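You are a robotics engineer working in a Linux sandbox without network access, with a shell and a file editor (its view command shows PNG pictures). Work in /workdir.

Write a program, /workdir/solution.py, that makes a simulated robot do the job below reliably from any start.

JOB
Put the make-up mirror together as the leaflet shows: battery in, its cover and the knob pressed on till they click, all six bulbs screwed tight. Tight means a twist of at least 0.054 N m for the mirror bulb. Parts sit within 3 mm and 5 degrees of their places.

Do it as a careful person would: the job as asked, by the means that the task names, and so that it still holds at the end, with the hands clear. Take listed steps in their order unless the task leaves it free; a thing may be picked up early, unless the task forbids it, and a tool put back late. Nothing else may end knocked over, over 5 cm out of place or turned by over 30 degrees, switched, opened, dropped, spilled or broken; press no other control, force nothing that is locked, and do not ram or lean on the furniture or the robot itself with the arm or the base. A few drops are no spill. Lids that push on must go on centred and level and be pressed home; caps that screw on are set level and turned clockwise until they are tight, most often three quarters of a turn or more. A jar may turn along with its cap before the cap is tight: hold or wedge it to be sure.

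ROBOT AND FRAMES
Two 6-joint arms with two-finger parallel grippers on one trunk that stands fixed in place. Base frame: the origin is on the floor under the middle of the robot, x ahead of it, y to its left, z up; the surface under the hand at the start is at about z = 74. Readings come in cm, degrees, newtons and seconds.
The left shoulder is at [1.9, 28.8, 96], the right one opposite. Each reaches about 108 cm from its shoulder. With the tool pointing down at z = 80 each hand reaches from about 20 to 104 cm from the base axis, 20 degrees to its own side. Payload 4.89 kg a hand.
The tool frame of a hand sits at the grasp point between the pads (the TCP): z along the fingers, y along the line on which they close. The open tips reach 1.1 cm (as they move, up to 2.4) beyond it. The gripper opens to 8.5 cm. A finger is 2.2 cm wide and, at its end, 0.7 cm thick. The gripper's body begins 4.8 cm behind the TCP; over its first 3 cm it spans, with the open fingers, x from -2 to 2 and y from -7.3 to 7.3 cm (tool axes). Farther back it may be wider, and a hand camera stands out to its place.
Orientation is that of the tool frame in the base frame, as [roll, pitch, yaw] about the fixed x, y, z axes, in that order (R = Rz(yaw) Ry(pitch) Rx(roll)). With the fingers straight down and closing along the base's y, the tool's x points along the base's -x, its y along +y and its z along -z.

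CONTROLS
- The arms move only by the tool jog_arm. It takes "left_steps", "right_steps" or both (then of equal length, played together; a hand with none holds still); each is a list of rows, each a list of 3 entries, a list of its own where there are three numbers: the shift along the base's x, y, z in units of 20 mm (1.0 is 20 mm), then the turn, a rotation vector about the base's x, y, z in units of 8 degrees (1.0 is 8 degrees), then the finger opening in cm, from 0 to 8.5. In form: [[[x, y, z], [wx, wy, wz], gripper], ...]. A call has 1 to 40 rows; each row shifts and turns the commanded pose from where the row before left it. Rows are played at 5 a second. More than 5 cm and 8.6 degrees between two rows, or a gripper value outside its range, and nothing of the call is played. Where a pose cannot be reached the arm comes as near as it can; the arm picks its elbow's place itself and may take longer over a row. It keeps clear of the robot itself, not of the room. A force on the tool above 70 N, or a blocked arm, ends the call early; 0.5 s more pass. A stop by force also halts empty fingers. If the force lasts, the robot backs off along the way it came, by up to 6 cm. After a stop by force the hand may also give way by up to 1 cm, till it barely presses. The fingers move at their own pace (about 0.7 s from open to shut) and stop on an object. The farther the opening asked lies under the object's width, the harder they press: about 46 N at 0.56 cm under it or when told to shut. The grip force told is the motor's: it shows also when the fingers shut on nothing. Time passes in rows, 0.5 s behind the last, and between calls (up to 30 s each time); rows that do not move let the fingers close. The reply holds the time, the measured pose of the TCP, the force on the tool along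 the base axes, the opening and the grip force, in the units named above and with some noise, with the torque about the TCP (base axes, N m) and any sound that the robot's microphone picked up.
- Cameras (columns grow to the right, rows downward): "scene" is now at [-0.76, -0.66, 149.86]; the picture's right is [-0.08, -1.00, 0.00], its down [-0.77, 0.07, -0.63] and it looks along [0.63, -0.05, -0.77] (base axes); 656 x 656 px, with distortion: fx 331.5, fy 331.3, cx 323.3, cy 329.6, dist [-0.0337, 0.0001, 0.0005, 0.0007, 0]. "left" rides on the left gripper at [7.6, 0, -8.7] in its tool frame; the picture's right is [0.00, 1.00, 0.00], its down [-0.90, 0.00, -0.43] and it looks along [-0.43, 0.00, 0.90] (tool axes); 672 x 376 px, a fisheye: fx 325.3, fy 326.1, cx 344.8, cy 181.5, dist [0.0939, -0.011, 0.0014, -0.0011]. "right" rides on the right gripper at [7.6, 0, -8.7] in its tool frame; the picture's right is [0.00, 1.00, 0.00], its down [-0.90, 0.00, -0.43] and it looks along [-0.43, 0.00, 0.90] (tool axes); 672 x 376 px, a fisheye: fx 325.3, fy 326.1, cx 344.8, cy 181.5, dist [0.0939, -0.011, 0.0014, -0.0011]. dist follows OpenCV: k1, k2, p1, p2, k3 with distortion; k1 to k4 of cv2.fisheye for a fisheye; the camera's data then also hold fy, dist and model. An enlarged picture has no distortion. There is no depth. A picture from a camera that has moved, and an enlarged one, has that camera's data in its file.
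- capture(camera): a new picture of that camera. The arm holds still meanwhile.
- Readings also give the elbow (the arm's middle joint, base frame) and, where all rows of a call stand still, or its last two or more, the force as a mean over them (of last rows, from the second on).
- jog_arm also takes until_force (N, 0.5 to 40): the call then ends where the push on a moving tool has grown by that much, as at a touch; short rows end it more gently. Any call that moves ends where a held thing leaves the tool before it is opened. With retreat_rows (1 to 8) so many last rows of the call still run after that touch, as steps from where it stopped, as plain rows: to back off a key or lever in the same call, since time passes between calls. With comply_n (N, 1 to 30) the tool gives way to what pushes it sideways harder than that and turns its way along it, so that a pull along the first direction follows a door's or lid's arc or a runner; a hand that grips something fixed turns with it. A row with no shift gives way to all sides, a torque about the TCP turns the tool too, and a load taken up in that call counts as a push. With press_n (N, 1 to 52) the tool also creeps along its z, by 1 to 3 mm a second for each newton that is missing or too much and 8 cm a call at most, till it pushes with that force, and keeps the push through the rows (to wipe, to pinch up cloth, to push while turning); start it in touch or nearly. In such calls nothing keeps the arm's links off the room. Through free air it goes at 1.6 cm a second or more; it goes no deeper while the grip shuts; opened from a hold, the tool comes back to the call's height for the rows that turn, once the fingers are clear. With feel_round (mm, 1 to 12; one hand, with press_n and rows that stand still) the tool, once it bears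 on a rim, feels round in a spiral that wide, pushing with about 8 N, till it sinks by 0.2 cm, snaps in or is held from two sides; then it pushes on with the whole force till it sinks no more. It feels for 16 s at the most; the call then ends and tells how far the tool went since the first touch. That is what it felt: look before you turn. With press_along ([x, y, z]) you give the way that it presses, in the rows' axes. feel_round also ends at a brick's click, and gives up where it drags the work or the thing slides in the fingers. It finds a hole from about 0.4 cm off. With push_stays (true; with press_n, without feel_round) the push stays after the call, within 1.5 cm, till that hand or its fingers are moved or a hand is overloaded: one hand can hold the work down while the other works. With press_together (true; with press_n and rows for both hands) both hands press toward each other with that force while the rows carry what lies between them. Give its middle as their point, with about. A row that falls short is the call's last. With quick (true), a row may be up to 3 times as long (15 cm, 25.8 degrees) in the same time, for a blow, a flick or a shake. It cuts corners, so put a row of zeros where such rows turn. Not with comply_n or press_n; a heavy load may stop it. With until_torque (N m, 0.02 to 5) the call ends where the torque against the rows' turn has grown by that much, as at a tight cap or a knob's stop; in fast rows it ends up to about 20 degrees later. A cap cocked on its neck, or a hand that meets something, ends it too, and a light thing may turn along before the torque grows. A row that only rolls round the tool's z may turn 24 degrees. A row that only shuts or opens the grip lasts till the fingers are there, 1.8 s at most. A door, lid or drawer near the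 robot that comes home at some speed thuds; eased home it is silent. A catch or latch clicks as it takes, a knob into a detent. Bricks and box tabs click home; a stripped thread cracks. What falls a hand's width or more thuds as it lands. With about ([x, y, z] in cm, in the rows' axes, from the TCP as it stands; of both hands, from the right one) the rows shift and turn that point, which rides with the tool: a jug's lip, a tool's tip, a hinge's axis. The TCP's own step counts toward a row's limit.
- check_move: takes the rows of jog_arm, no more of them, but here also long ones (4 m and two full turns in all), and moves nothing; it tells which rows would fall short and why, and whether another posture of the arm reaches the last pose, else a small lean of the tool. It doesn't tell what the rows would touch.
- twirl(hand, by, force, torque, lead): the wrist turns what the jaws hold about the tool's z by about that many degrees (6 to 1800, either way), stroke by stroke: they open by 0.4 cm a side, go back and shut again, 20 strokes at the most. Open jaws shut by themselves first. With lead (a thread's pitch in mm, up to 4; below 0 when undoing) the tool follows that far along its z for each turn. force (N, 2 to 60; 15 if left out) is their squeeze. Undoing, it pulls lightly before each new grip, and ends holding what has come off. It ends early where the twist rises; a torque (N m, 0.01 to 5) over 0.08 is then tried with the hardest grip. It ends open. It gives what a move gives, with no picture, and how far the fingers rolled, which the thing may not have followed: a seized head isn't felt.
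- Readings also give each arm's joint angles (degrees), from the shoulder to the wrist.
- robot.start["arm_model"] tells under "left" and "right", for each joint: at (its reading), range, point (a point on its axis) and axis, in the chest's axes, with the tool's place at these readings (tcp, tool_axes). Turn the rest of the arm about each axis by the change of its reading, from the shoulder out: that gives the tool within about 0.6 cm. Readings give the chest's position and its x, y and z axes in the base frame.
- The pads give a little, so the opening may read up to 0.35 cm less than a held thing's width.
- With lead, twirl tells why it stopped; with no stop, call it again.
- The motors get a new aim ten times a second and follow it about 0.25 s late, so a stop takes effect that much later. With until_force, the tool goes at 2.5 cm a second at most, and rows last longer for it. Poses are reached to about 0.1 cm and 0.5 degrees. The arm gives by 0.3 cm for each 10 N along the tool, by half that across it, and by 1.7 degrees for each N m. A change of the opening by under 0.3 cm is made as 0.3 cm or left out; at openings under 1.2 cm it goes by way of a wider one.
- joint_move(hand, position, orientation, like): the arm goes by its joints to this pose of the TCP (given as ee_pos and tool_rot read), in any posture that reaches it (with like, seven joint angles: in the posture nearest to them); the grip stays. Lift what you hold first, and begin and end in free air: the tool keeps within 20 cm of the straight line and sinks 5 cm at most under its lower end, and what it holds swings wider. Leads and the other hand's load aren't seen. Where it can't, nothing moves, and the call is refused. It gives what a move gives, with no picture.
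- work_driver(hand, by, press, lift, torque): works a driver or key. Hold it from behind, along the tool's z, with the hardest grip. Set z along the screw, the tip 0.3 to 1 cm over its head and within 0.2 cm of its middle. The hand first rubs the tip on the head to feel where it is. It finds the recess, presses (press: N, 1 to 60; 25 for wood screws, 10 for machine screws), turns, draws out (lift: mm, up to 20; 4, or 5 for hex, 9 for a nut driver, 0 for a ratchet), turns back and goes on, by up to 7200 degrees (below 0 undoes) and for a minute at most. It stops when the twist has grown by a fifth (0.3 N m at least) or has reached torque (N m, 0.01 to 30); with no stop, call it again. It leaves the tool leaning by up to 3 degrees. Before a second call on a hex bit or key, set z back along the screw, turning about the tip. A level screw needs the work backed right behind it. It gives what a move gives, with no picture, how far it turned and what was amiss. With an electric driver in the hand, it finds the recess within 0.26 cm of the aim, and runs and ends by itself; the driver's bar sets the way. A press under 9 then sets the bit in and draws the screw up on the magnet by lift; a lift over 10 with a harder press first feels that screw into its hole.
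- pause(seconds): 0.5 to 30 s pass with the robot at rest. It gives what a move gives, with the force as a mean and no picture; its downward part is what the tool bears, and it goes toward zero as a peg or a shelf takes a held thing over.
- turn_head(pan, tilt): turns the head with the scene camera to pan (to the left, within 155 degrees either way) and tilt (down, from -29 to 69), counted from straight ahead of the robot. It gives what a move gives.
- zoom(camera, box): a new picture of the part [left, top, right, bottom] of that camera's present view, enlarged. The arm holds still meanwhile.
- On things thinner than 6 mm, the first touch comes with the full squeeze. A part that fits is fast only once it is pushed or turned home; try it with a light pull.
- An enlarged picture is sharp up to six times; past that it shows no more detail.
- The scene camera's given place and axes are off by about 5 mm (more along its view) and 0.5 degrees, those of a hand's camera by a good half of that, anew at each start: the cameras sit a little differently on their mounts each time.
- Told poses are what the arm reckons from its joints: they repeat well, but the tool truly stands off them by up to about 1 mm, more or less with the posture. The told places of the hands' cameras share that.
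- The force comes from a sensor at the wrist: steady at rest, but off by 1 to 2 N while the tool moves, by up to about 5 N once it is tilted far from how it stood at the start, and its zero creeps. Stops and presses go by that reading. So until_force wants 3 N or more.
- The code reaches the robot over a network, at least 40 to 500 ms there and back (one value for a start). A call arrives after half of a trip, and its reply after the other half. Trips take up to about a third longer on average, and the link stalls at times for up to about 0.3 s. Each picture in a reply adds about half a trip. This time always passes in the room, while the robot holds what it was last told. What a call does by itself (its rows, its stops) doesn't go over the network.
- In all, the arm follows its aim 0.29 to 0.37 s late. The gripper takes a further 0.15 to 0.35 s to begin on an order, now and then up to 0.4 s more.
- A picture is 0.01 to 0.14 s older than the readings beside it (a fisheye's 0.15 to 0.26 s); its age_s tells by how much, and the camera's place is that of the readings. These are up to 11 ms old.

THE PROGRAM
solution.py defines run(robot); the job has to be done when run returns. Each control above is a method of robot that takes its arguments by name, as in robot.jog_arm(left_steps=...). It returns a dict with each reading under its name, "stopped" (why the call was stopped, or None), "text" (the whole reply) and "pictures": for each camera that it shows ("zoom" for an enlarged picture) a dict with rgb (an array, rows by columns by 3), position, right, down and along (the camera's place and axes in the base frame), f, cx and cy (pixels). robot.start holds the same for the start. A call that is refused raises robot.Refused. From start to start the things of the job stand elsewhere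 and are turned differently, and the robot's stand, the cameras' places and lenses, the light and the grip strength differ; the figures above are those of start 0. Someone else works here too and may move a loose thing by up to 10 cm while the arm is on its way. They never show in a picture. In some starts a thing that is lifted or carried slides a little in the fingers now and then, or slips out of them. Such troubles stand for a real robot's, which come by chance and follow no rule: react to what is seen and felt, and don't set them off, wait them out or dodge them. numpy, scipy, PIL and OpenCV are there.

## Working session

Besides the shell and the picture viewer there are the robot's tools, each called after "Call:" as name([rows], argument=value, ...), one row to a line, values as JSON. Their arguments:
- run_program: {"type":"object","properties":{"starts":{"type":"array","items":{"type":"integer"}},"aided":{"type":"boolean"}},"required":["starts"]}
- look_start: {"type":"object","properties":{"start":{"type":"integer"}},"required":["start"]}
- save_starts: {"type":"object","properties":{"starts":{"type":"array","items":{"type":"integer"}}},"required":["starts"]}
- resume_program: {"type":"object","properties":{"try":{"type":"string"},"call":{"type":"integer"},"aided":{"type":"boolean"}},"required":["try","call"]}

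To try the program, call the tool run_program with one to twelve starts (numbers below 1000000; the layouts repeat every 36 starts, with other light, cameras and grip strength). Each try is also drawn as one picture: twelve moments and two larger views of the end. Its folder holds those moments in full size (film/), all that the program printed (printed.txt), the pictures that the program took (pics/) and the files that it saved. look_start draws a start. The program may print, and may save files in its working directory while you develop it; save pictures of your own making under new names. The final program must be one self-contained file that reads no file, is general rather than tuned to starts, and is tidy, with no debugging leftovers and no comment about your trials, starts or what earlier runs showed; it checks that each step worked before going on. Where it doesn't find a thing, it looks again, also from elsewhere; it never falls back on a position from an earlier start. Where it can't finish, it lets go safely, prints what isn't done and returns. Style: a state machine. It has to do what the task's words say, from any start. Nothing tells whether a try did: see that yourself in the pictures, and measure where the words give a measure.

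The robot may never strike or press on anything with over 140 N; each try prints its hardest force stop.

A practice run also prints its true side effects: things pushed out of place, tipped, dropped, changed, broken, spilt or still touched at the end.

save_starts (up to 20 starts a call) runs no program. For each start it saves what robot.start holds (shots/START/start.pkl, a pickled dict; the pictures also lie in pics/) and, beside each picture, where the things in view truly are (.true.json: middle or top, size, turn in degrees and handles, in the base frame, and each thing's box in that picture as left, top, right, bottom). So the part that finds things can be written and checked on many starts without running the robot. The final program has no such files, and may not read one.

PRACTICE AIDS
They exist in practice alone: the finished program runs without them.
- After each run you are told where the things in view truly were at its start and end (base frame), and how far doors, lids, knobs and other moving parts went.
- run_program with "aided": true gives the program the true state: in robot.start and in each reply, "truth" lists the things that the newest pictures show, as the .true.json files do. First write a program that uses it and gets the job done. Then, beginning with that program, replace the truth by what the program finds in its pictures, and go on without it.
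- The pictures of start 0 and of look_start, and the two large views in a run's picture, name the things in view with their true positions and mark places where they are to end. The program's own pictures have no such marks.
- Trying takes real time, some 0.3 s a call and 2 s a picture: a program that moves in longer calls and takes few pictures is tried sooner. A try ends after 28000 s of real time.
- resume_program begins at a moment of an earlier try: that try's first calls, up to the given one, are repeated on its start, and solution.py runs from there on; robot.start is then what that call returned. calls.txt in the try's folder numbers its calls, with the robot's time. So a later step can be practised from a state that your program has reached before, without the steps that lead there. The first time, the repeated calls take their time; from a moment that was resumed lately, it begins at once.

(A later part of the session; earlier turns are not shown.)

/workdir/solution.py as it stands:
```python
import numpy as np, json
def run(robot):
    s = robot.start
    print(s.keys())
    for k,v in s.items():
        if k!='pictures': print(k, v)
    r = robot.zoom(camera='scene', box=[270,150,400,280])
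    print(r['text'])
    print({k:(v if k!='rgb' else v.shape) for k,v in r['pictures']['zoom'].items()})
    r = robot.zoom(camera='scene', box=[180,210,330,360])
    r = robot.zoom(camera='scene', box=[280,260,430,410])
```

View /workdir/sheet0.png

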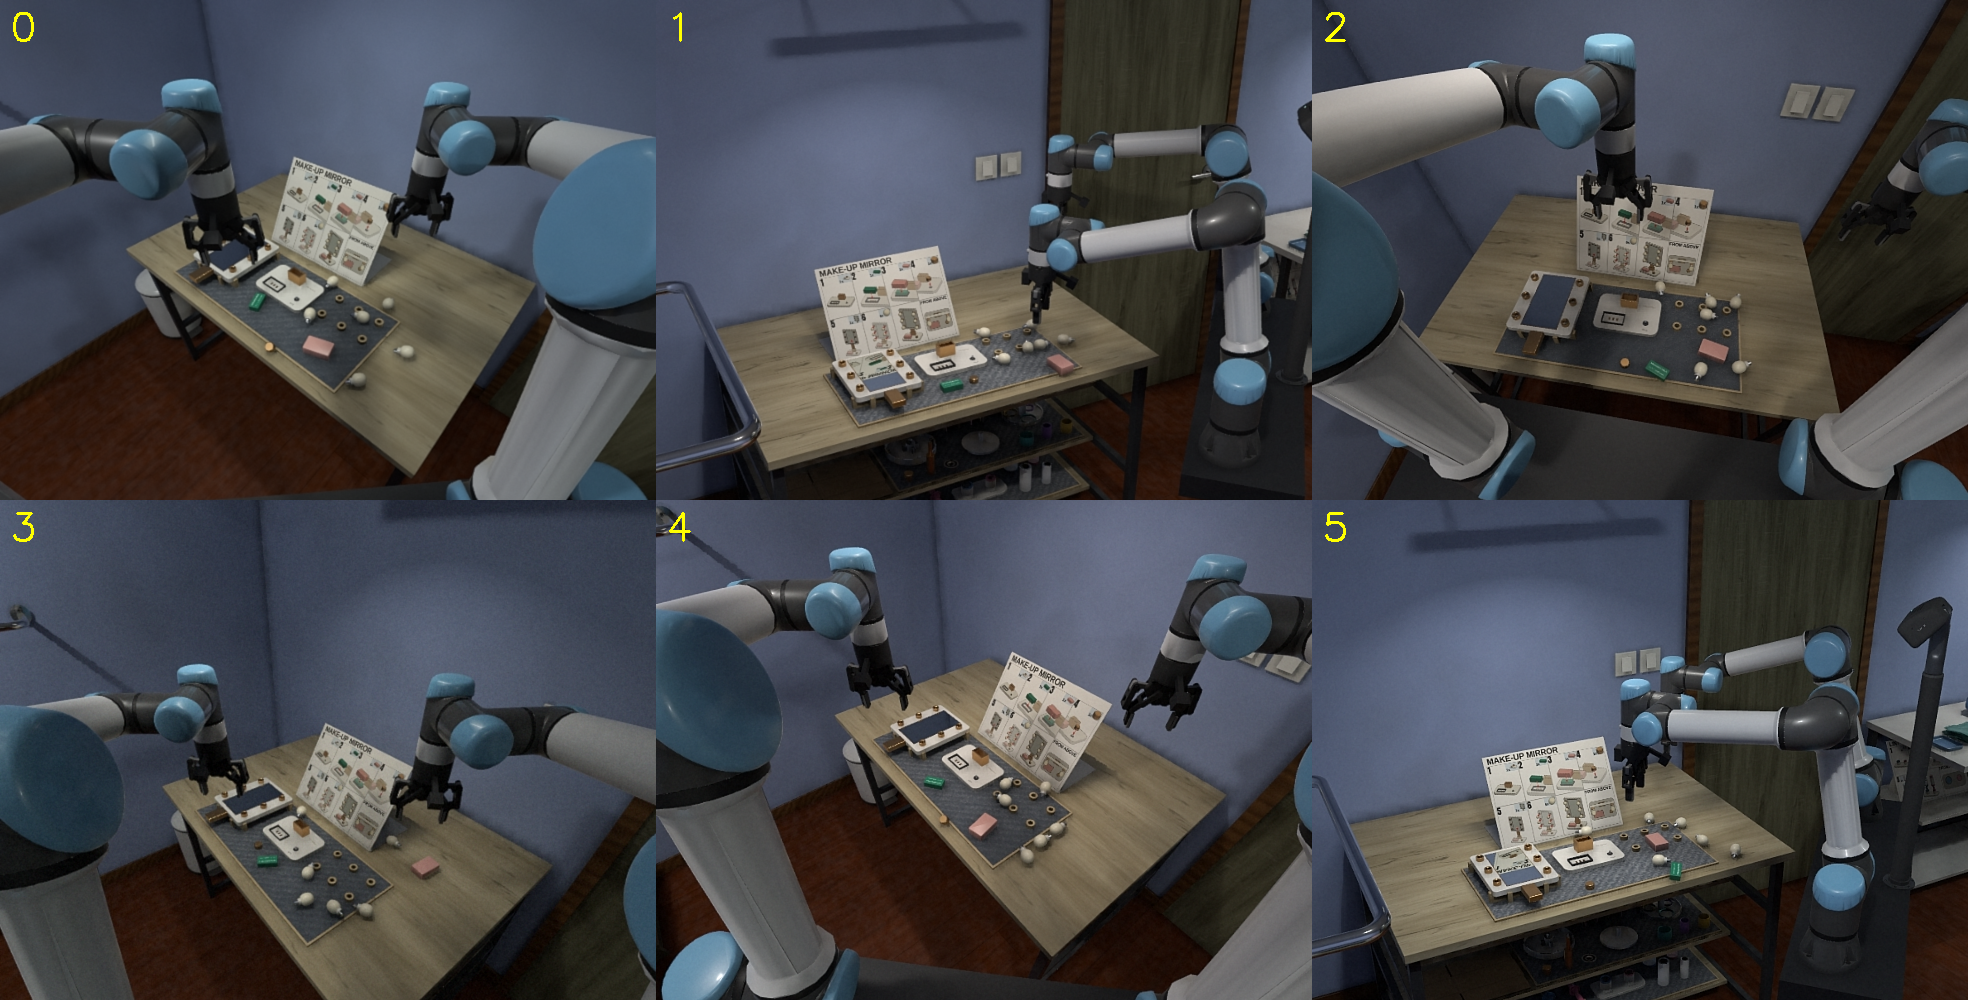

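View /workdir/sheet6.png

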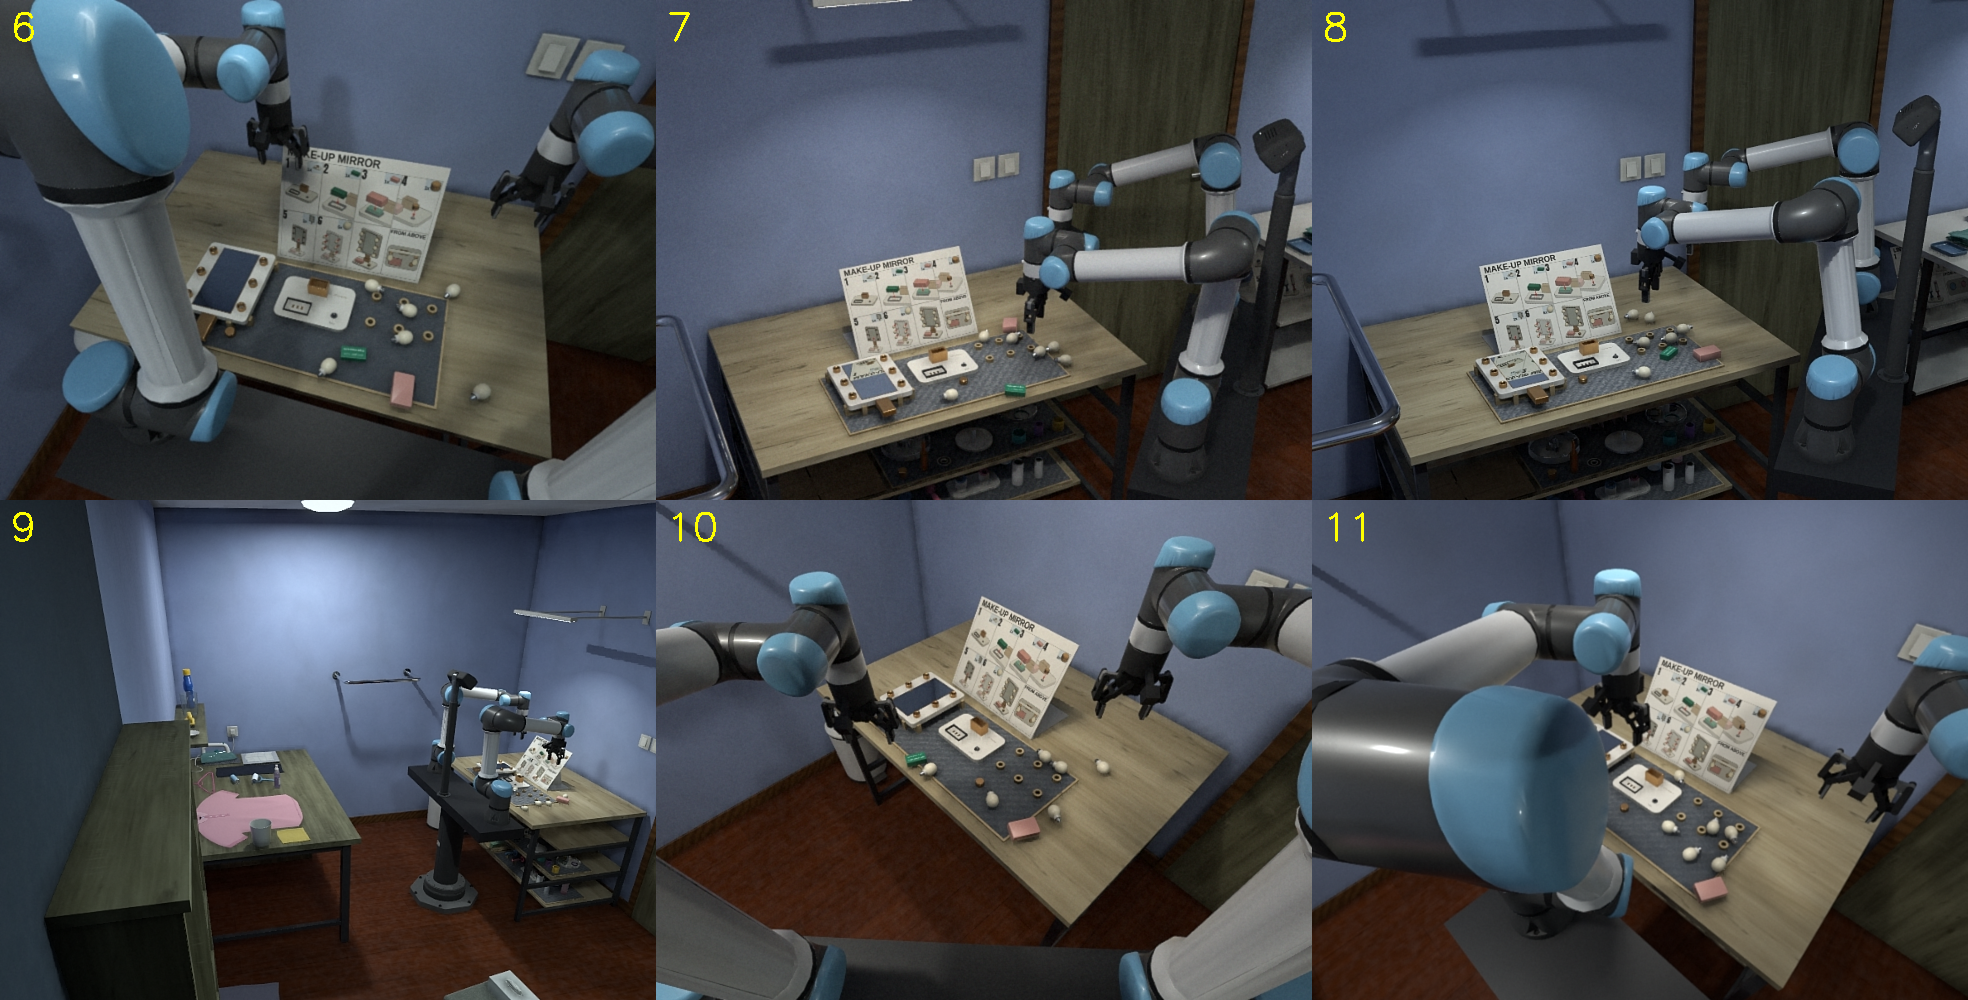

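View /workdir/sheet12.png

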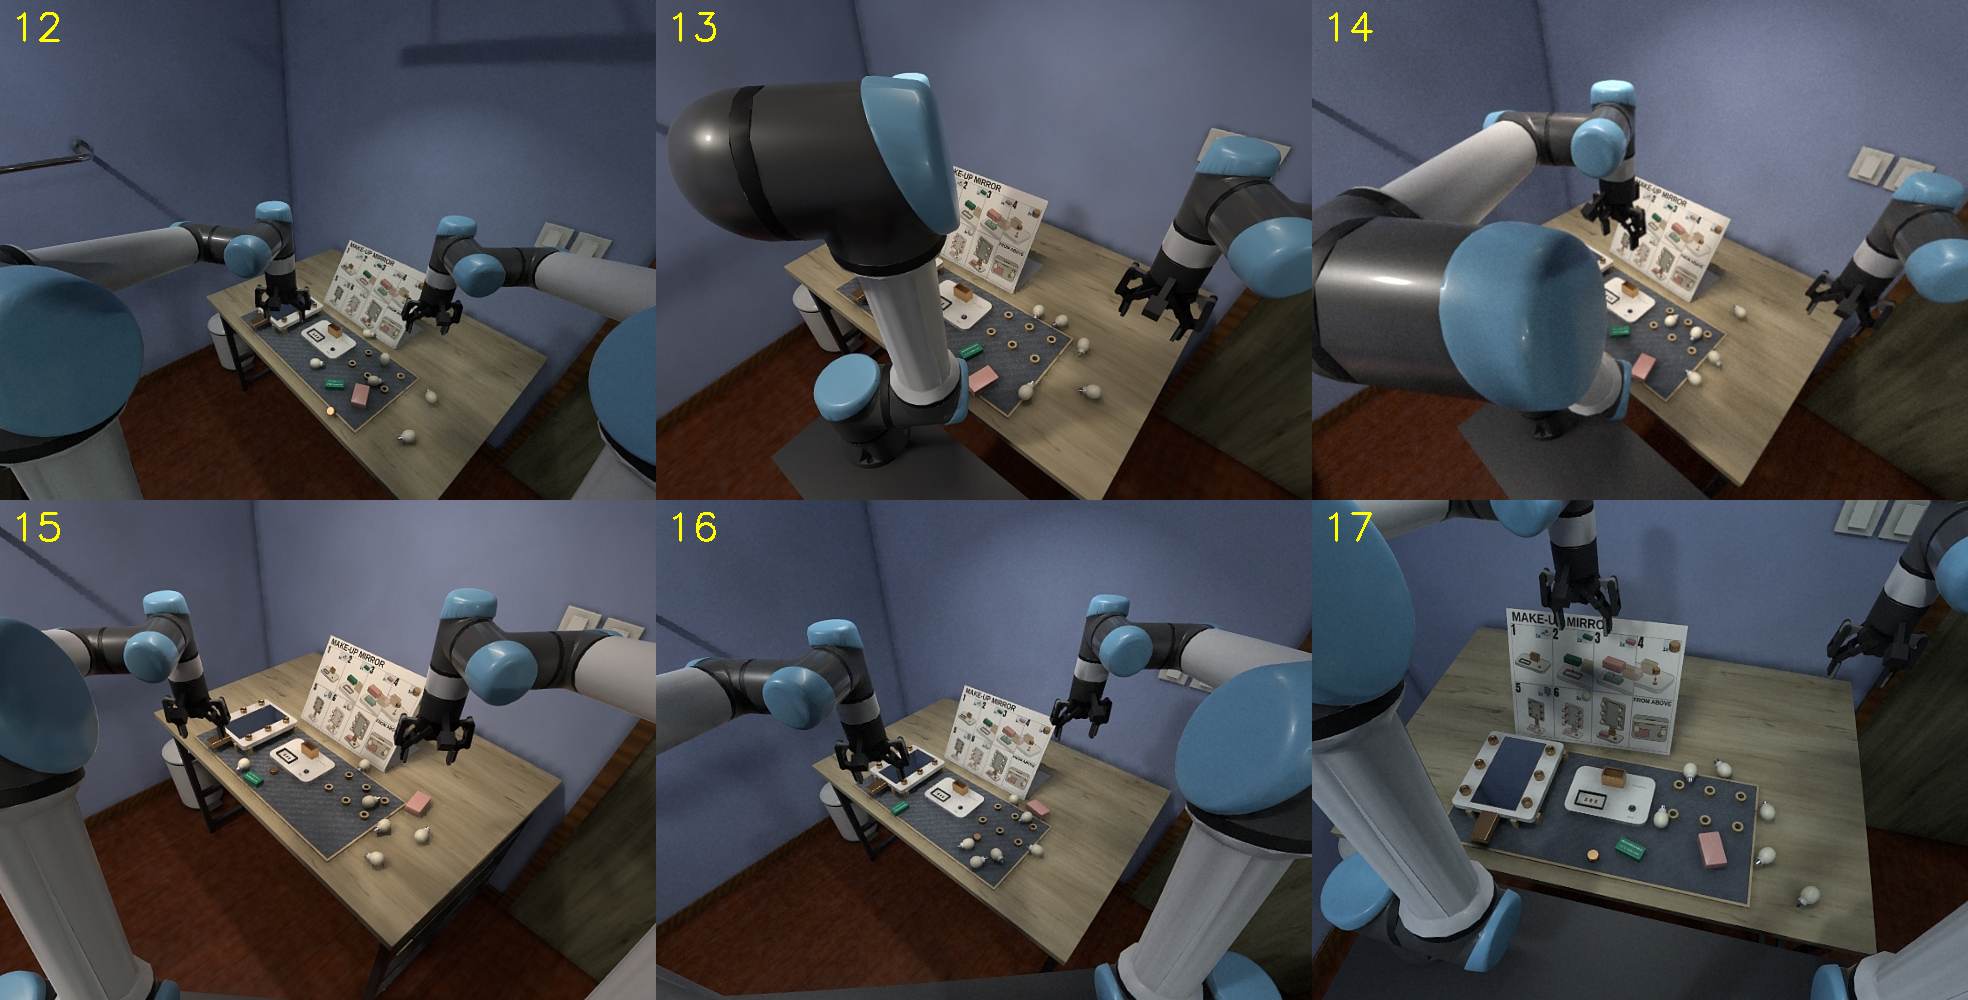

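```bash
mkdir -p /workdir/dev; cd /workdir; cat > dev/base0.py <<'EOF'
import numpy as np, json, pickle, time
from scipy.spatial.transform import Rotation as Rot
def unit(v): v=np.asarray(v,float); return v/np.linalg.norm(v)
def pose(r,h): return np.array(r[h+'_ee_pos'],float), Rot.from_euler('xyz',r[h+'_tool_rot'],degrees=True).as_matrix()
def frame(z,x):
    z=unit(z); x=unit(np.asarray(x,float)-z*np.dot(x,z)); return np.c_[x,np.cross(z,x),z]
def dirn(a): a=np.radians(a); return np.array([np.cos(a),np.sin(a),0.])
UP=np.array([0,0,1.])
class B:
    def __init__(s,robot):
        s.robot=robot; s.r=robot.start; s.g={h:min(8.5,s.r[h+'_opening']) for h in('left','right')}; s.pics=[]; s.truth=s.r.get('truth')
    def call(s,name,**k):
        r=getattr(s.robot,name)(**k)
        if 'left_ee_pos' in r: s.r=r
        if r.get('truth'): s.truth=r['truth']
        return r
    def pose(s,h): return pose(s.r,h)
    def move(s,h,p=None,R=None,g=None,v=3.0,w=7.0,hold=0,**k):
        p0,R0=s.pose(h)
        if p is None:p=p0
        if R is None:R=R0
        if g is not None: s.g[h]=g
        d=np.asarray(p,float)-p0; rv=Rot.from_matrix(R@R0.T).as_rotvec(degrees=True)
        n=int(max(1,np.ceil(np.linalg.norm(d)/v),np.ceil(np.linalg.norm(rv)/w)))
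        rows=[[(d/n/2).tolist(),(rv/n/8).tolist(),s.g[h]]]*n+[[[0,0,0],[0,0,0],s.g[h]]]*hold
        for i in range(0,len(rows),40):
            r=s.call('jog_arm',**{h+'_steps':rows[i:i+40]},**k)
            if r['stopped']: break
        s.show(h,'move err %s'%np.round(s.pose(h)[0]-p,2))
        return r
    def show(s,h,t=''):
        r=s.r
        print(t,'|',r['clock'],r[h+'_ee_pos'],r[h+'_tool_rot'],'F',r[h+'_ft_force'],'T',r[h+'_wrist_torque'],'op',r[h+'_opening'],r[h+'_gripper_force'],'q',r[h+'_joint angles'],r['stopped'],list(r.get('pictures',{})))
        ex=[l for l in r['text'].split('\n') if not l.startswith(('left_','right_','chest','clock','head'))]
        if ex: print('     >>',ex)
    def cap(s,h):
        r=s.call('capture',camera=h); p=r['pictures'][h]; p['tool']=s.pose(h) if h!='scene' else None; p['truth']=r.get('truth'); s.pics.append(p); return p
    def zoom(s,h,box):
        r=s.call('zoom',camera=h,box=[int(b) for b in box]); p=r['pictures']['zoom']; p['tool']=s.pose(h) if h!='scene' else None; p['truth']=r.get('truth'); s.pics.append(p); print('zoom',len(s.pics)-1,r['text'],p['rgb'].shape,p['f'],p['cx'],p['cy']); return p
    def save(s): pickle.dump(s.pics,open('pics.pkl','wb'))
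    def find(s,name): return [t for t in s.robot.start['truth'] if t['name']==name]
CAM=np.array([7.6,0,-8.7]); CAX=unit([-0.43,0,0.903])
def lookpose(target,dist,az,el=90):
    """camera looks at target from dist; el = elevation of the view; az= direction of picture's down"""
    a=dirn(az); al=np.cos(np.radians(el))*a-np.sin(np.radians(el))*UP
    dn=np.sin(np.radians(el))*a+np.cos(np.radians(el))*UP
    right=np.cross(dn,al)
    Rc=np.c_[right,dn,al]; Rtc=np.c_[[0,1,0],np.cross(CAX,[0,1,0]),CAX]
    R=Rc@Rtc.T; c=np.asarray(target)-dist*al
    return c-R@CAM,R
EOF
cat dev/base0.py > solution.py; cat >> solution.py <<'EOF'
def run(robot):
    b=B(robot); h='left'
    foot=np.array(b.find('mirror foot')[0]['centre'])
    t0=time.time()
    p,R=lookpose(foot,26,-45); r=b.move(h,p,R); print(r['text']); print(time.time()-t0)
    b.cap(h); print(time.time()-t0)
    b.zoom(h,[200,60,490,300]); print(time.time()-t0)
    b.zoom(h,[300,140,390,230])
    p,R=lookpose(foot,24,-45,55); b.move(h,p,R)
    b.zoom(h,[200,60,490,300])
    fr=np.array(b.find('mirror frame')[0]['centre'])
    p,R=lookpose(fr,36,-45,80); b.move(h,p,R)
    b.zoom(h,[170,20,520,340])
    p,R=lookpose(fr+[-6,6,0],26,-45,50); b.move(h,p,R)
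    b.zoom(h,[170,20,520,340])
    for nm in ['mirror battery','dimmer knob','battery cover','mirror bulb']:
        c=np.array(b.find(nm)[0]['centre'])
        p,R=lookpose(c,20,-10,75); b.move(h,p,R)
        b.zoom(h,[265,100,425,260])
    p,R=lookpose([68,-15,75],30,-10,80); b.move(h,p,R)
    b.zoom(h,[170,20,520,340])
    b.save()
EOF
```

```text
(no output)
```

Call:
run_program(starts=[0], aided=true)

```text
start 0: the program ran to its end; ended at 28 s after 20 calls; force stops 0; side effects: none; picture: runs/003_start0/film.png
truly, at the start (base frame, cm): mirror battery middle [73.4, 12.6, 75.8], turned -20.0 degrees; mirror frame middle [93.7, 23.0, 78.7], turned -135.0 degrees; battery cover middle [54.2, -5.1, 76.0], turned 63.0 degrees; dimmer knob middle [55.9, 8.2, 75.3], turned -31.0 degrees; mirror bulb middle [65.7, -3.1, 76.5], turned 74.0 degrees; mirror bulb middle [43.4, -13.9, 75.7], turned 101.0 degrees; mirror bulb middle [64.8, -18.2, 76.5], turned 159.0 degrees; mirror bulb middle [79.9, -11.0, 76.5], turned -134.0 degrees; mirror bulb middle [70.7, -28.5, 75.5], turned -7.0 degrees; mirror bulb middle [51.7, -28.6, 75.5], turned -32.0 degrees; mirror parts board middle [77.4, 6.0, 76.0], turned -135.0 degrees; mirror foot middle [79.6, 2.5, 77.4], turned -135.0 degrees; mirror leaflet middle [101.0, -12.6, 87.3], turned -133.0 degrees
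truly, at the end (base frame, cm): mirror battery middle [73.4, 12.6, 75.8], turned -20.0 degrees; mirror frame middle [93.7, 23.0, 78.7], turned -135.0 degrees; battery cover middle [54.2, -5.1, 76.0], turned 63.0 degrees; dimmer knob middle [55.9, 8.2, 75.3], turned -31.0 degrees; mirror bulb middle [65.7, -3.1, 76.5], turned 74.0 degrees; mirror bulb middle [43.4, -13.9, 75.7], turned 101.0 degrees; mirror bulb middle [64.8, -18.2, 76.5], turned 159.0 degrees; mirror bulb middle [79.9, -11.0, 76.5], turned -134.0 degrees; mirror bulb middle [70.7, -28.5, 75.5], turned -7.0 degrees; mirror bulb middle [51.7, -28.6, 75.5], turned -32.0 degrees; mirror foot middle [79.6, 2.5, 77.4], turned -135.0 degrees; mirror parts board middle [77.4, 6.0, 76.0], turned -135.0 degrees; mirror leaflet middle [101.0, -12.6, 87.3], turned -133.0 degrees
ed as far as the arm can: row 7 (row 7: joint 3 at its end (1 is at the shoulder); short by 0.4 cm and 1.0 degrees)', "left joints allow a turn about the tool's z of: [130.0, -210.0]"]
zoom 4 1.66 times; it has an f, cx and cy of its own (672, 672, 3) 541.4 335.4 339.1
move err [-0.03 -0.11  0.05] | 12.6 [82.6, 33.96, 92.15] [-179.8, 14.5, 134.9] F [-0.7, -0.5, 0.9] T [0.12, -0.09, 0.02] op 8.53 0.0 q [-7.7, 36.9, 0.0, 77.1, 122.7, 78.4, -51.9] None []
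     >> ["left joints allow a turn about the tool's z of: [120.0, -220.0]"]
zoom 5 1.66 times; it has an f, cx and cy of its own (672, 672, 3) 541.4 335.4 339.1
move err [-0.03  0.14 -0.01] | 16.6 [74.08, 12.62, 85.17] [179.5, -10.4, 170.3] F [0.2, 0.7, 0.2] T [-0.1, 0.03, 0.03] op 8.53 0.1 q [12.9, 46.8, 0.0, 64.7, 101.1, 89.9, 3.1] None []
     >> ["left joints allow a turn about the tool's z of: [170.0, -170.0]"]
zoom 6 4.07 times; it has an f, cx and cy of its own (672, 672, 3) 1325.2 334.9 342.4
move err [-0.03 -0.05  0.07] | 19.4 [56.58, 8.03, 84.75] [180.0, -10.2, 170.2] F [0.4, -0.4, -0.7] T [0.04, 0.09, 0.0] op 8.53 0.0 q [20.4, 30.3, 0.0, 94.5, 114.8, 88.1, 10.5] None []
     >> ["left joints allow a turn about the tool's z of: [180.0, -160.0]"]
zoom 7 4.07 times; it has an f, cx and cy of its own (672, 672, 3) 1325.2 334.9 342.4
move err [ 0.06  0.02 -0.02] | 21.8 [54.97, -5.2, 85.36] [-179.9, -10.8, 169.8] F [-0.3, 0.2, -0.4] T [-0.03, 0.0, 0.01] op 8.53 0.0 q [31.2, 38.0, 0.0, 80.2, 108.1, 86.1, 20.6] None []
     >> ["left joints allow a turn about the tool's z of: [190.0, -150.0]"]
zoom 8 4.07 times; it has an f, cx and cy of its own (672, 672, 3) 1325.2 334.9 342.4
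move err [-0.01 -0.11  0.03] | 24.8 [66.4, -3.33, 85.91] [-179.9, -10.4, 169.8] F [0.0, 0.1, 0.4] T [-0.05, 0.0, 0.03] op 8.53 0.0 q [25.7, 47.9, 0.0, 61.6, 99.4, 87.2, 15.3] None []
     >> ["left joints allow a turn about the tool's z of: [190.0, -160.0]"]
zoom 9 4.07 times; it has an f, cx and cy of its own (672, 672, 3) 1325.2 334.9 342.4
move err [-0.08  0.47 -0.43] | 27.2 [67.72, -14.49, 93.7] [-179.9, -14.8, 170.0] F [-0.7, 0.8, 0.7] T [-0.09, -0.1, 0.03] op 8.53 0.1 q [31.6, 71.2, 0.0, 4.4, 61.8, 84.5, 21.0] None []
     >> ['left hand out of reach, approached as far as the arm can: row 5 (row 5: joint 3 at its end (1 is at the shoulder); short by 0.7 cm and 0.0 degrees)', "left joints allow a turn about the tool's z of: [190.0, -150.0]"]
zoom 10 1.66 times; it has an f, cx and cy of its own (672, 672, 3) 541.4 335.4 339.1
```

```bash
cd /workdir; head -40 runs/003_start0/printed.txt; ls runs/003_start0 runs/003_start0/pics; python3 -c "
import pickle,cv2,numpy as np
P=pickle.load(open('runs/003_start0/pics.pkl','rb'))
z=[p['rgb'][:,:,::-1] for p in P[1:]]
print([a.shape for a in z])
cv2.imwrite('v1.png',np.vstack([np.hstack([z[0],z[2]]),np.hstack([z[3],z[4]])]))
cv2.imwrite('v2.png',np.vstack([np.hstack([z[5],z[6],z[1]]),np.hstack([z[7],z[8],z[9]])]))
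"
```

```text
move err [-6.    2.78  3.14] | 2.9 [75.81, 3.07, 95.42] [178.2, -19.8, 145.4] F [-0.2, 0.4, -0.1] T [-0.04, -0.02, 0.05] op 8.53 0.1 q [21.4, 69.0, 0.0, 6.0, 56.1, 96.2, -12.5] None []
     >> ['left hand out of reach, approached as far as the arm can: row 10 (row 10: joint 3 at its end (1 is at the shoulder); short by 1.7 cm and 3.0 degrees)', "left joints allow a turn about the tool's z of: [160.0, -180.0]"]
clock: 2.9
left_ee_pos: [75.81, 3.07, 95.42]
left_tool_rot: [178.2, -19.8, 145.4]
left_ft_force: [-0.2, 0.4, -0.1]
left_wrist_torque: [-0.04, -0.02, 0.05]
left_opening: 8.53
left_gripper_force: 0.1
left_joint angles: [21.4, 69.0, 0.0, 6.0, 56.1, 96.2, -12.5]
left_elbow: [42.7, 26.9, 111.31]
left hand out of reach, approached as far as the arm can: row 10 (row 10: joint 3 at its end (1 is at the shoulder); short by 1.7 cm and 3.0 degrees)
right_ee_pos: [66.67, -29.02, 103.93]
right_tool_rot: [179.9, 0.0, 180.0]
right_ft_force: [0.2, 0.0, -0.1]
right_wrist_torque: [0.01, 0.04, 0.01]
right_opening: 8.53
right_gripper_force: 0.1
right_joint angles: [-0.4, 16.9, 0.0, 85.7, 102.6, 89.9, -0.4]
right_elbow: [18.31, -41.39, 136.71]
left joints allow a turn about the tool's z of: [160.0, -180.0]
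chest position: [-0.03, -0.01, 96.01]
chest axes: [[1.0, -0.0001, 0.0001], [0.0001, 1.0, 0.0], [-0.0001, 0.0, 1.0]]
head pan, tilt: [-4.8, 50.6]
2.014181613922119
3.0494937896728516
zoom 1 2.13 times; it has an f, cx and cy of its own (672, 672, 3) 691.5 335.4 339.6
4.17495322227478
zoom 2 7.40 times; it has an f, cx and cy of its own (672, 672, 3) 2406.6 334.2 309.5
move err [ 0.11 -0.01  0.01] | 6.1 [76.3, 5.9, 89.75] [179.9, 9.4, 134.8] F [-0.7, 0.0, 0.9] T [0.03, -0.11, 0.03] op 8.53 0.1 q [16.1, 41.6, 0.0, 71.9, 121.7, 85.6, -28.8] None []
     >> ["left joints allow a turn about the tool's z of: [140.0, -200.0]"]
zoom 3 2.13 times; it has an f, cx and cy of its own (672, 672, 3) 691.5 335.4 339.6
move err [-5.3  -5.55 -4.46] | 9.1 [87.52, 18.33, 99.28] [179.9, -7.4, 134.9] F [0.2, -0.4, 0.4] T [0.04, 0.07, 0.02] op 8.53 0.0 q [8.4, 68.8, 0.0, 1.9, 64.9, 94.5, -36.5] None []
     >> ['left hand out of reach, approached as far as the arm can: row 7 (row 7: joint 3 at its end (1 is at the shoulder); short by 0.4 cm and 1.0 degrees)', "left joints allow a turn about the tool's z of: [130.0, -210.0]"]
zoom 4 1.66 times; it has an f, cx and cy of its own (672, 672, 3) 541.4 335.4 339.1
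move err [-0.03 -0.11  0.05] | 12.6 [82.6, 33.96, 92.15] [-179.8, 14.5, 134.9] F [-0.7, -0.5, 0.9] T [0.12, -0.09, 0.02] op 8.53 0.0 q [-7.7, 36.9, 0.0, 77.1, 122.7, 78.4, -51.9] None []
     >> ["left joints allow a turn about the tool's z of: [120.0, -220.0]"]
zoom 5 1.66 times; it has an f, cx and cy of its own (672, 672, 3) 541.4 335.4 339.1
move err [-0.03  0.14 -0.01] | 16.6 [74.08, 12.62, 85.17] [179.5, -10.4, 170.3] F [0.2, 0.7, 0.2] T [-0.1, 0.03, 0.03] op 8.53 0.1 q [12.9, 46.8, 0.0, 64.7, 101.1, 89.9, 3.1] None []
     >> ["left joints allow a turn about the tool's z of: [170.0, -170.0]"]
runs/003_start0:
calls.txt
film
film.png
pics
pics.pkl
printed.txt
solution.py

runs/003_start0/pics:
000_left.json
000_left.png
000_right.json
000_right.png
000_scene.json
000_scene.png
002_left.json
002_left.png
003_zoom.json
003_zoom.png
004_zoom.json
004_zoom.png
007_zoom.json
007_zoom.png
009_zoom.json
009_zoom.png
012_zoom.json
012_zoom.png
014_zoom.json
014_zoom.png
017_zoom.json
017_zoom.png
019_zoom.json
019_zoom.png
022_zoom.json
022_zoom.png
024_zoom.json
024_zoom.png
[(672, 672, 3), (672, 672, 3), (672, 672, 3), (672, 672, 3), (672, 672, 3), (672, 672, 3), (672, 672, 3), (672, 672, 3), (672, 672, 3), (672, 672, 3)]
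```

View /workdir/v1.png

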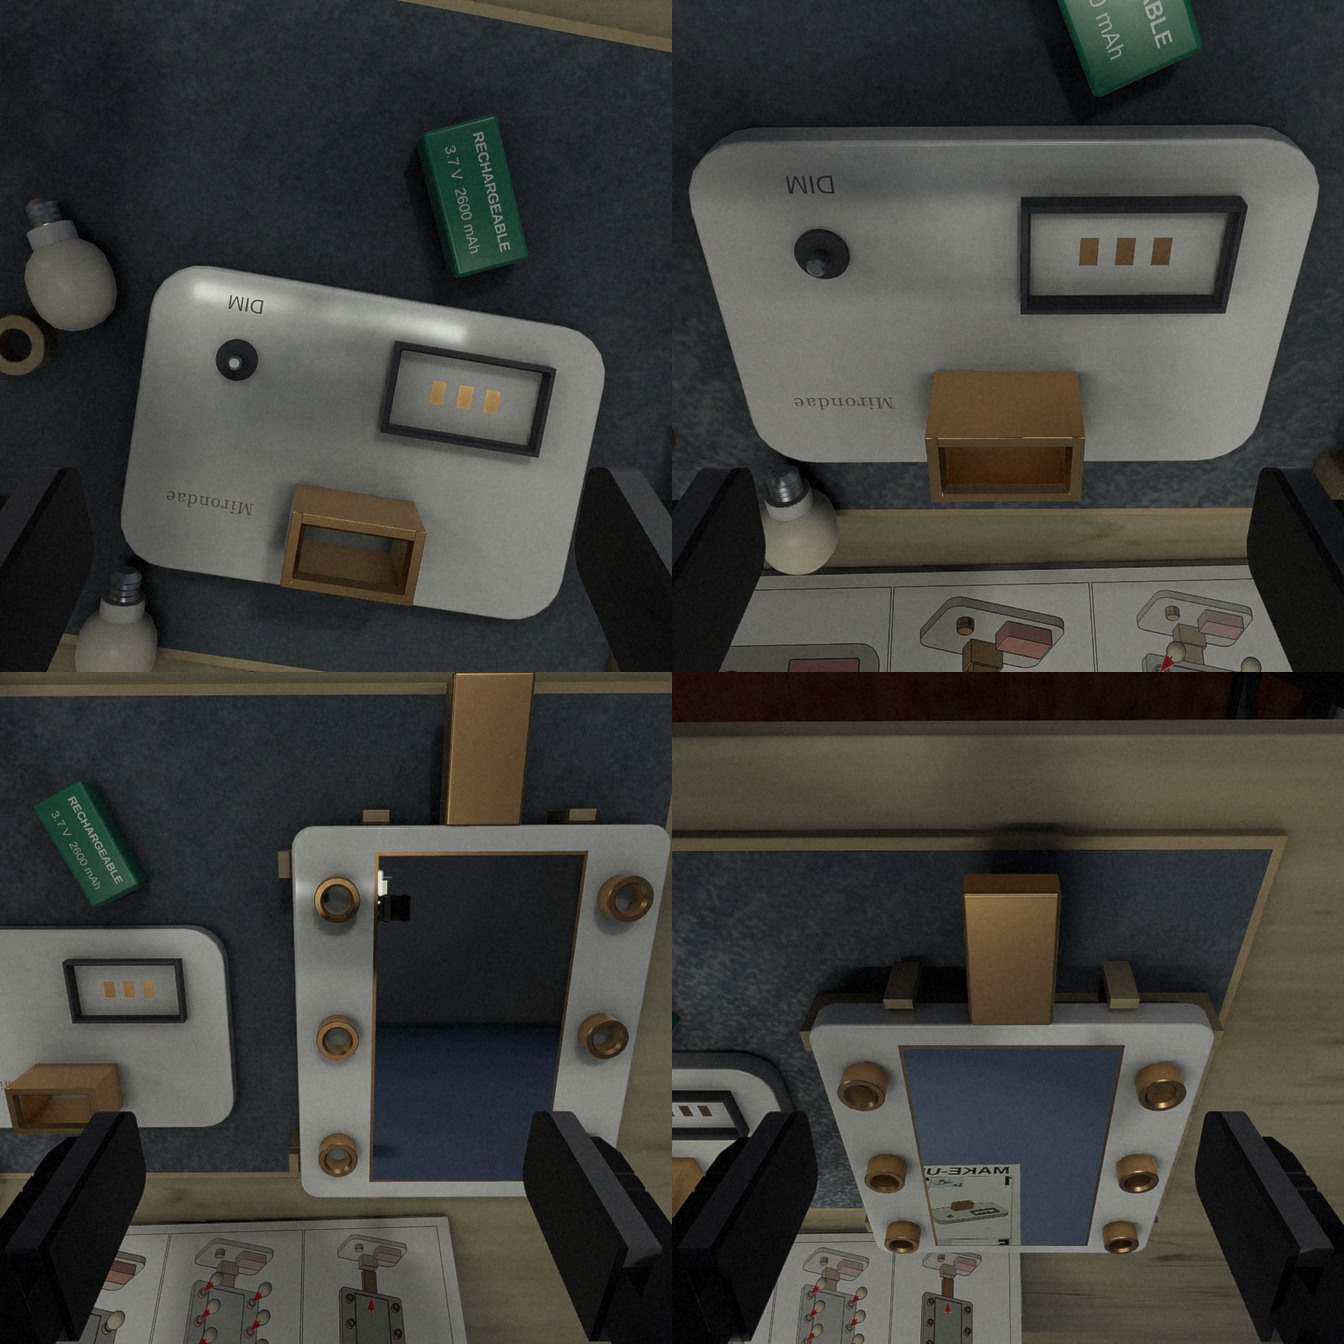

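View /workdir/v2.png

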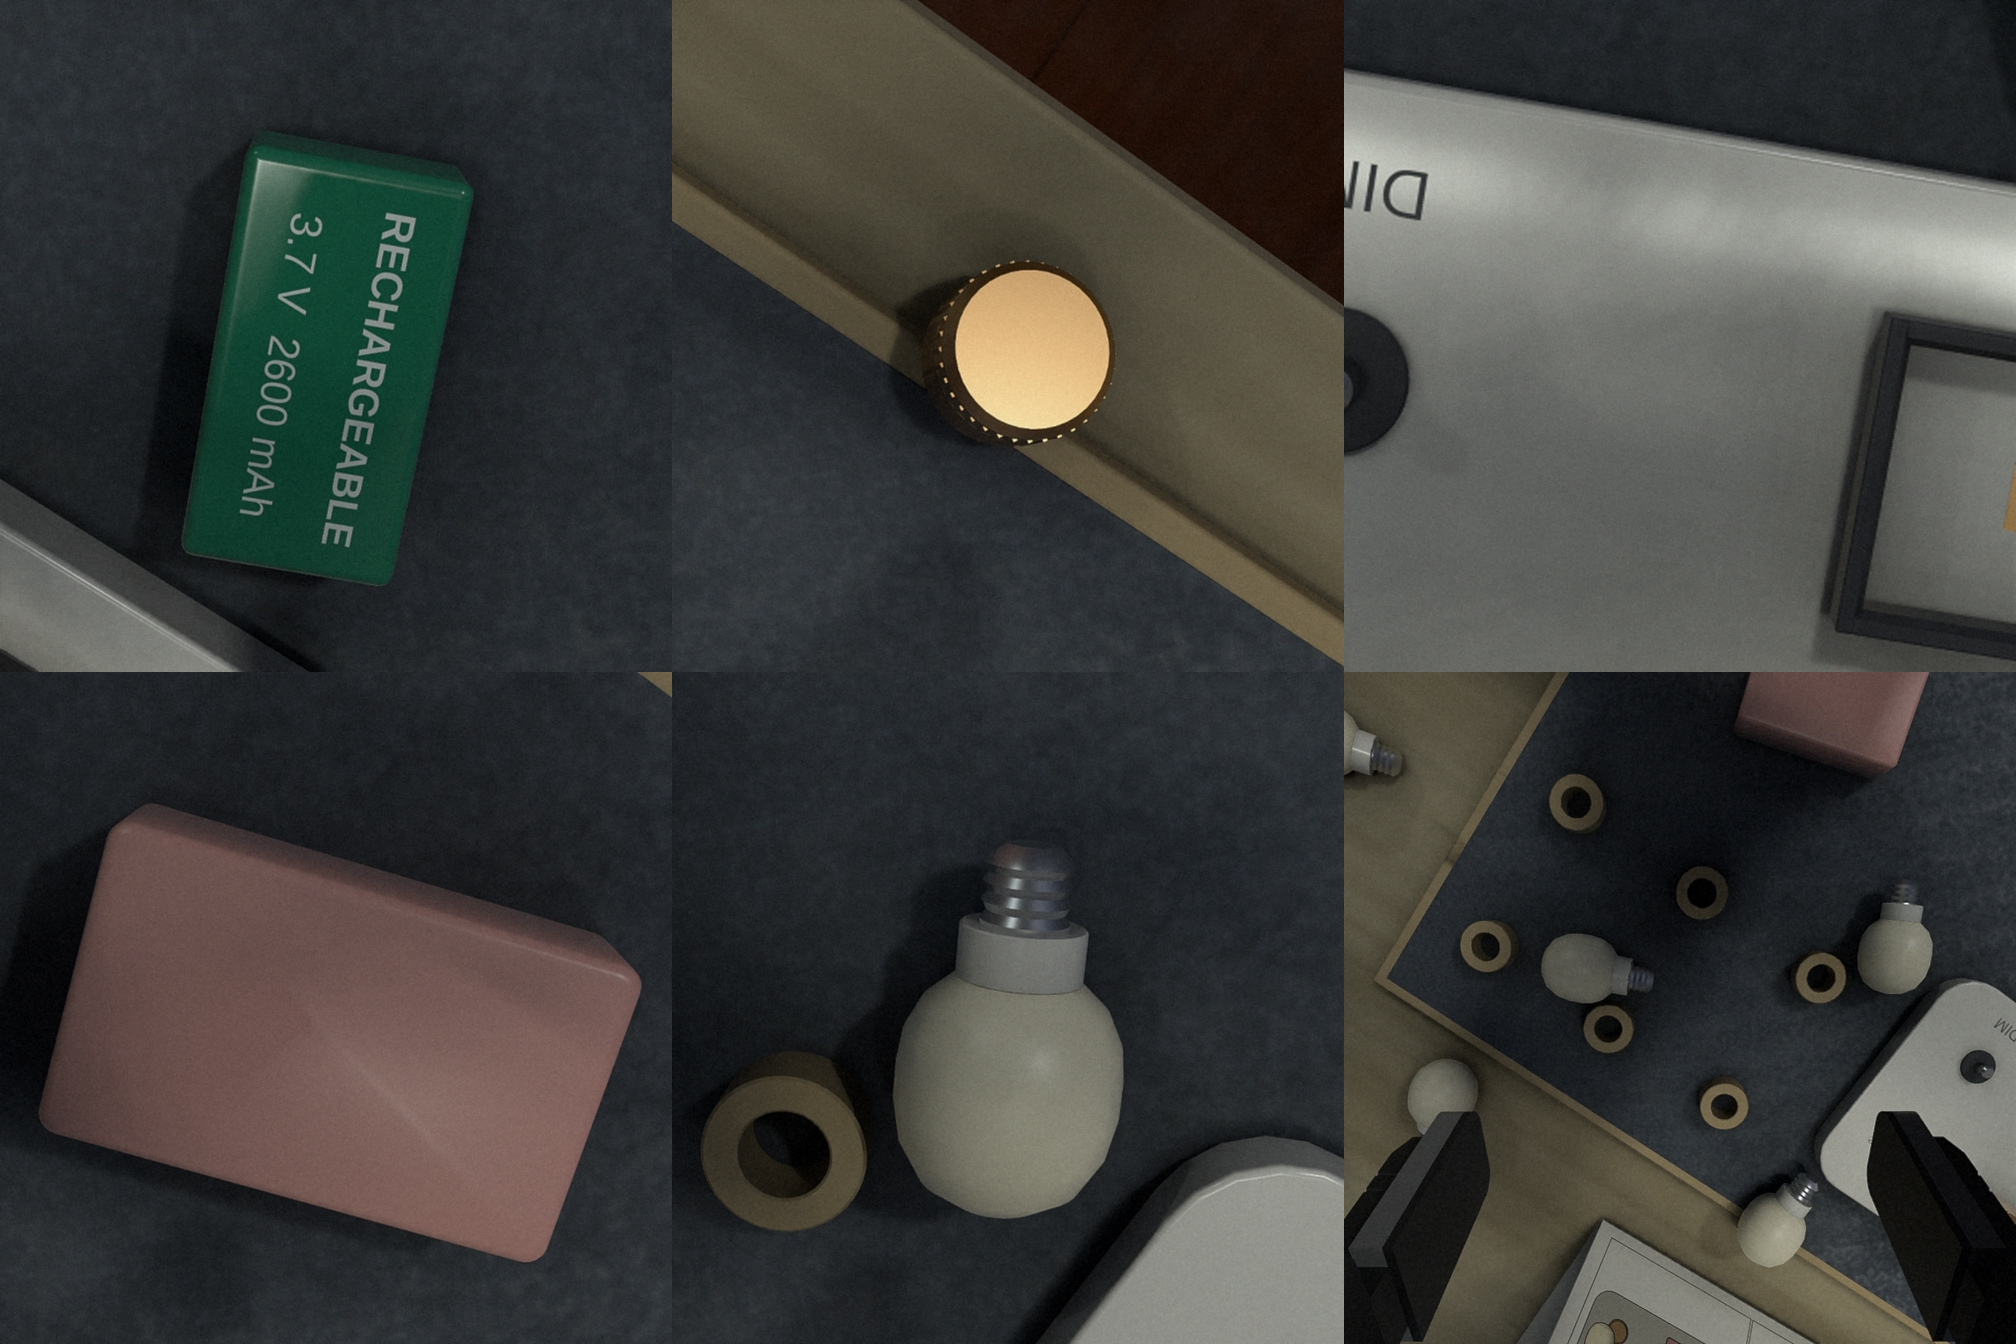

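```bash
cd /workdir; cat > dev/rect.py <<'EOF'
import pickle,cv2,numpy as np
def proj(p,X):
    d=np.asarray(X,float)-p['position']
    x=d@p['right']; y=d@p['down']; z=d@p['along']
    if p.get('model')=='fisheye':
        r=np.hypot(x,y); th=np.arctan2(r,z); k=p['dist']; td=th*(1+k[0]*th**2+k[1]*th**4+k[2]*th**6+k[3]*th**8)
        s=td/np.maximum(r,1e-9); return np.stack([p['f']*x*s+p['cx'],p['fy']*y*s+p['cy']],-1)
    return np.stack([p['f']*x/z+p['cx'],p.get('fy',p['f'])*y/z+p['cy']],-1)
def rect(p,o,ex,ey,x0,x1,y0,y1,s,grid=1.0,gain=1.5):
    xs=x0+(np.arange(int((x1-x0)*s)))/s; ys=y1-(np.arange(int((y1-y0)*s)))/s
    X,Y=np.meshgrid(xs,ys); W=np.asarray(o)+X[...,None]*ex+Y[...,None]*ey
    uv=proj(p,W).astype(np.float32)
    im=cv2.remap(p['rgb'][:,:,::-1],uv[...,0],uv[...,1],cv2.INTER_CUBIC)
    im=np.clip(255*(im/255.)**(1/gain),0,255).astype(np.uint8)
    ov=im.copy()
    for x in np.arange(np.ceil(x0/grid)*grid,x1,grid):
        u=int(round((x-x0)*s)); cv2.line(ov,(u,0),(u,im.shape[0]),(0,255,255),1); cv2.putText(im,'%g'%x,(u+2,12),0,.4,(0,0,255))
    for y in np.arange(np.ceil(y0/grid)*grid,y1,grid):
        v=int(round((y1-y)*s)); cv2.line(ov,(0,v),(im.shape[1],v),(0,255,255),1); cv2.putText(im,'%g'%y,(2,v-2),0,.4,(0,0,255))
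    return cv2.addWeighted(im,.75,ov,.25,0)
def tri(obs):
    A=np.zeros((3,3));b=np.zeros(3);rs=[]
    for p,(u,v) in obs:
        d=p['along']+(u-p['cx'])/p['f']*p['right']+(v-p['cy'])/p['f']*p['down']; d/=np.linalg.norm(d)
        M=np.eye(3)-np.outer(d,d);A+=M;b+=M@p['position'];rs.append((M,p['position']))
    X=np.linalg.solve(A,b); return X,[np.linalg.norm(M@(X-c)) for M,c in rs]
EOF
cat > t2.py <<'EOF'
import sys; sys.path.insert(0,'dev')
from rect import *
P=pickle.load(open('runs/003_start0/pics.pkl','rb'))
ex=np.array([-1,-1,0])/2**.5; ey=np.array([1,-1,0])/2**.5
o=np.array([79.56,2.47,0])
def loc(X): d=X-o; return np.round([d@ex,d@ey,d[2]],2)
A,B,C,D=P[1],P[3],P[4],P[5]
def T(n,*obs):
    X,r=tri(obs); print(n,loc(X),np.round(r,2))
T('pad mid',(A,(464.5,397.5)),(B,(1125.5-672,251.5)),(C,(130,989-672)))
T('tray out 1',(A,(395,342)),(B,(1021-672,205)),(C,(64,961-672)))
T('tray out 2',(A,(556,370)),(B,(1247-672,205)),(C,(184,961-672)))
T('tray out 3',(A,(539,456)),(B,(1226-672,313)),(C,(186,1022-672)))
T('tray out 4',(A,(380,431)),(B,(1021-672,313)),(C,(70,1023-672)))
T('shaft top',(A,(234,363.5)),(B,(816-672,267)))
T('box 1',(A,(290,518)),(B,(926-672,438)))
T('box 2',(A,(425,533)),(B,(1085-672,437)))
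T('box 3',(A,(414,604)),(B,(1080-672,500)))
T('box 4',(A,(281,585)),(B,(932-672,501)))
T('sock a',(C,(336,901-672)),(D,(862-672,1093-672)))
T('sock b',(C,(337,1041-672)),(D,(885-672,1176-672)))
T('sock c',(C,(336,1158-672)),(D,(902-672,1242-672)))
T('sock d',(C,(632,901-672)),(D,(1162-672,1093-672)))
T('sock e',(C,(606,1040-672)),(D,(1138-672,1176-672)))
T('glass',(C,(376,852-672)),(D,(900-672,1045-672)))
T('glass',(C,(587,852-672)),(D,(1125-672,1045-672)))
T('glass',(C,(370,1180-672)),(D,(934-672,1245-672)))
a=rect(B,o+[0,0,76.4],ex,ey,-11,11,-8,8,45)
b=rect(A,o+[0,0,76.4],ex,ey,-11,11,-8,8,45)
c=rect(C,o+[0,0,79.0],ex,ey,-36,-13,-21,12,30)
d=rect(D,o+[0,0,79.0],ex,ey,-36,-13,-21,12,30)
cv2.imwrite('v1.png',np.hstack([a,b]));cv2.imwrite('v2.png',np.hstack([c,d]))
EOF
python3 t2.py
```

```text
pad mid [-4.11 -2.91 76.36] [0.04 0.01 0.04]
tray out 1 [-0.59 -4.84 76.94] [0.03 0.01 0.03]
tray out 2 [-7.71 -4.77 76.75] [0.01 0.04 0.04]
tray out 3 [-7.61 -1.01 77.16] [0.01 0.04 0.04]
tray out 4 [-0.59 -1.06 77.35] [0.05 0.05 0.03]
shaft top [ 5.98 -2.85 77.31] [0.05 0.05]
box 1 [ 2.61  2.54 79.54] [0.02 0.02]
box 2 [-2.73  2.16 79.91] [0. 0.]
box 3 [-2.74  4.98 80.14] [0.03 0.03]
box 4 [ 2.52  5.06 80.09] [0.02 0.02]
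sock a [-16.91  -8.73  80.06] [0.02 0.02]
sock b [-16.91  -0.78  79.73] [0.03 0.03]
sock c [-16.92   6.85  79.95] [0.06 0.06]
sock d [-32.29  -8.71  80.08] [0.07 0.07]
sock e [-32.32  -0.81  79.74] [0.05 0.05]
glass [-19.02 -11.16  79.07] [0.01 0.01]
glass [-30.16 -11.13  79.03] [0.02 0.02]
glass [-18.99   8.96  79.14] [0.06 0.06]
```

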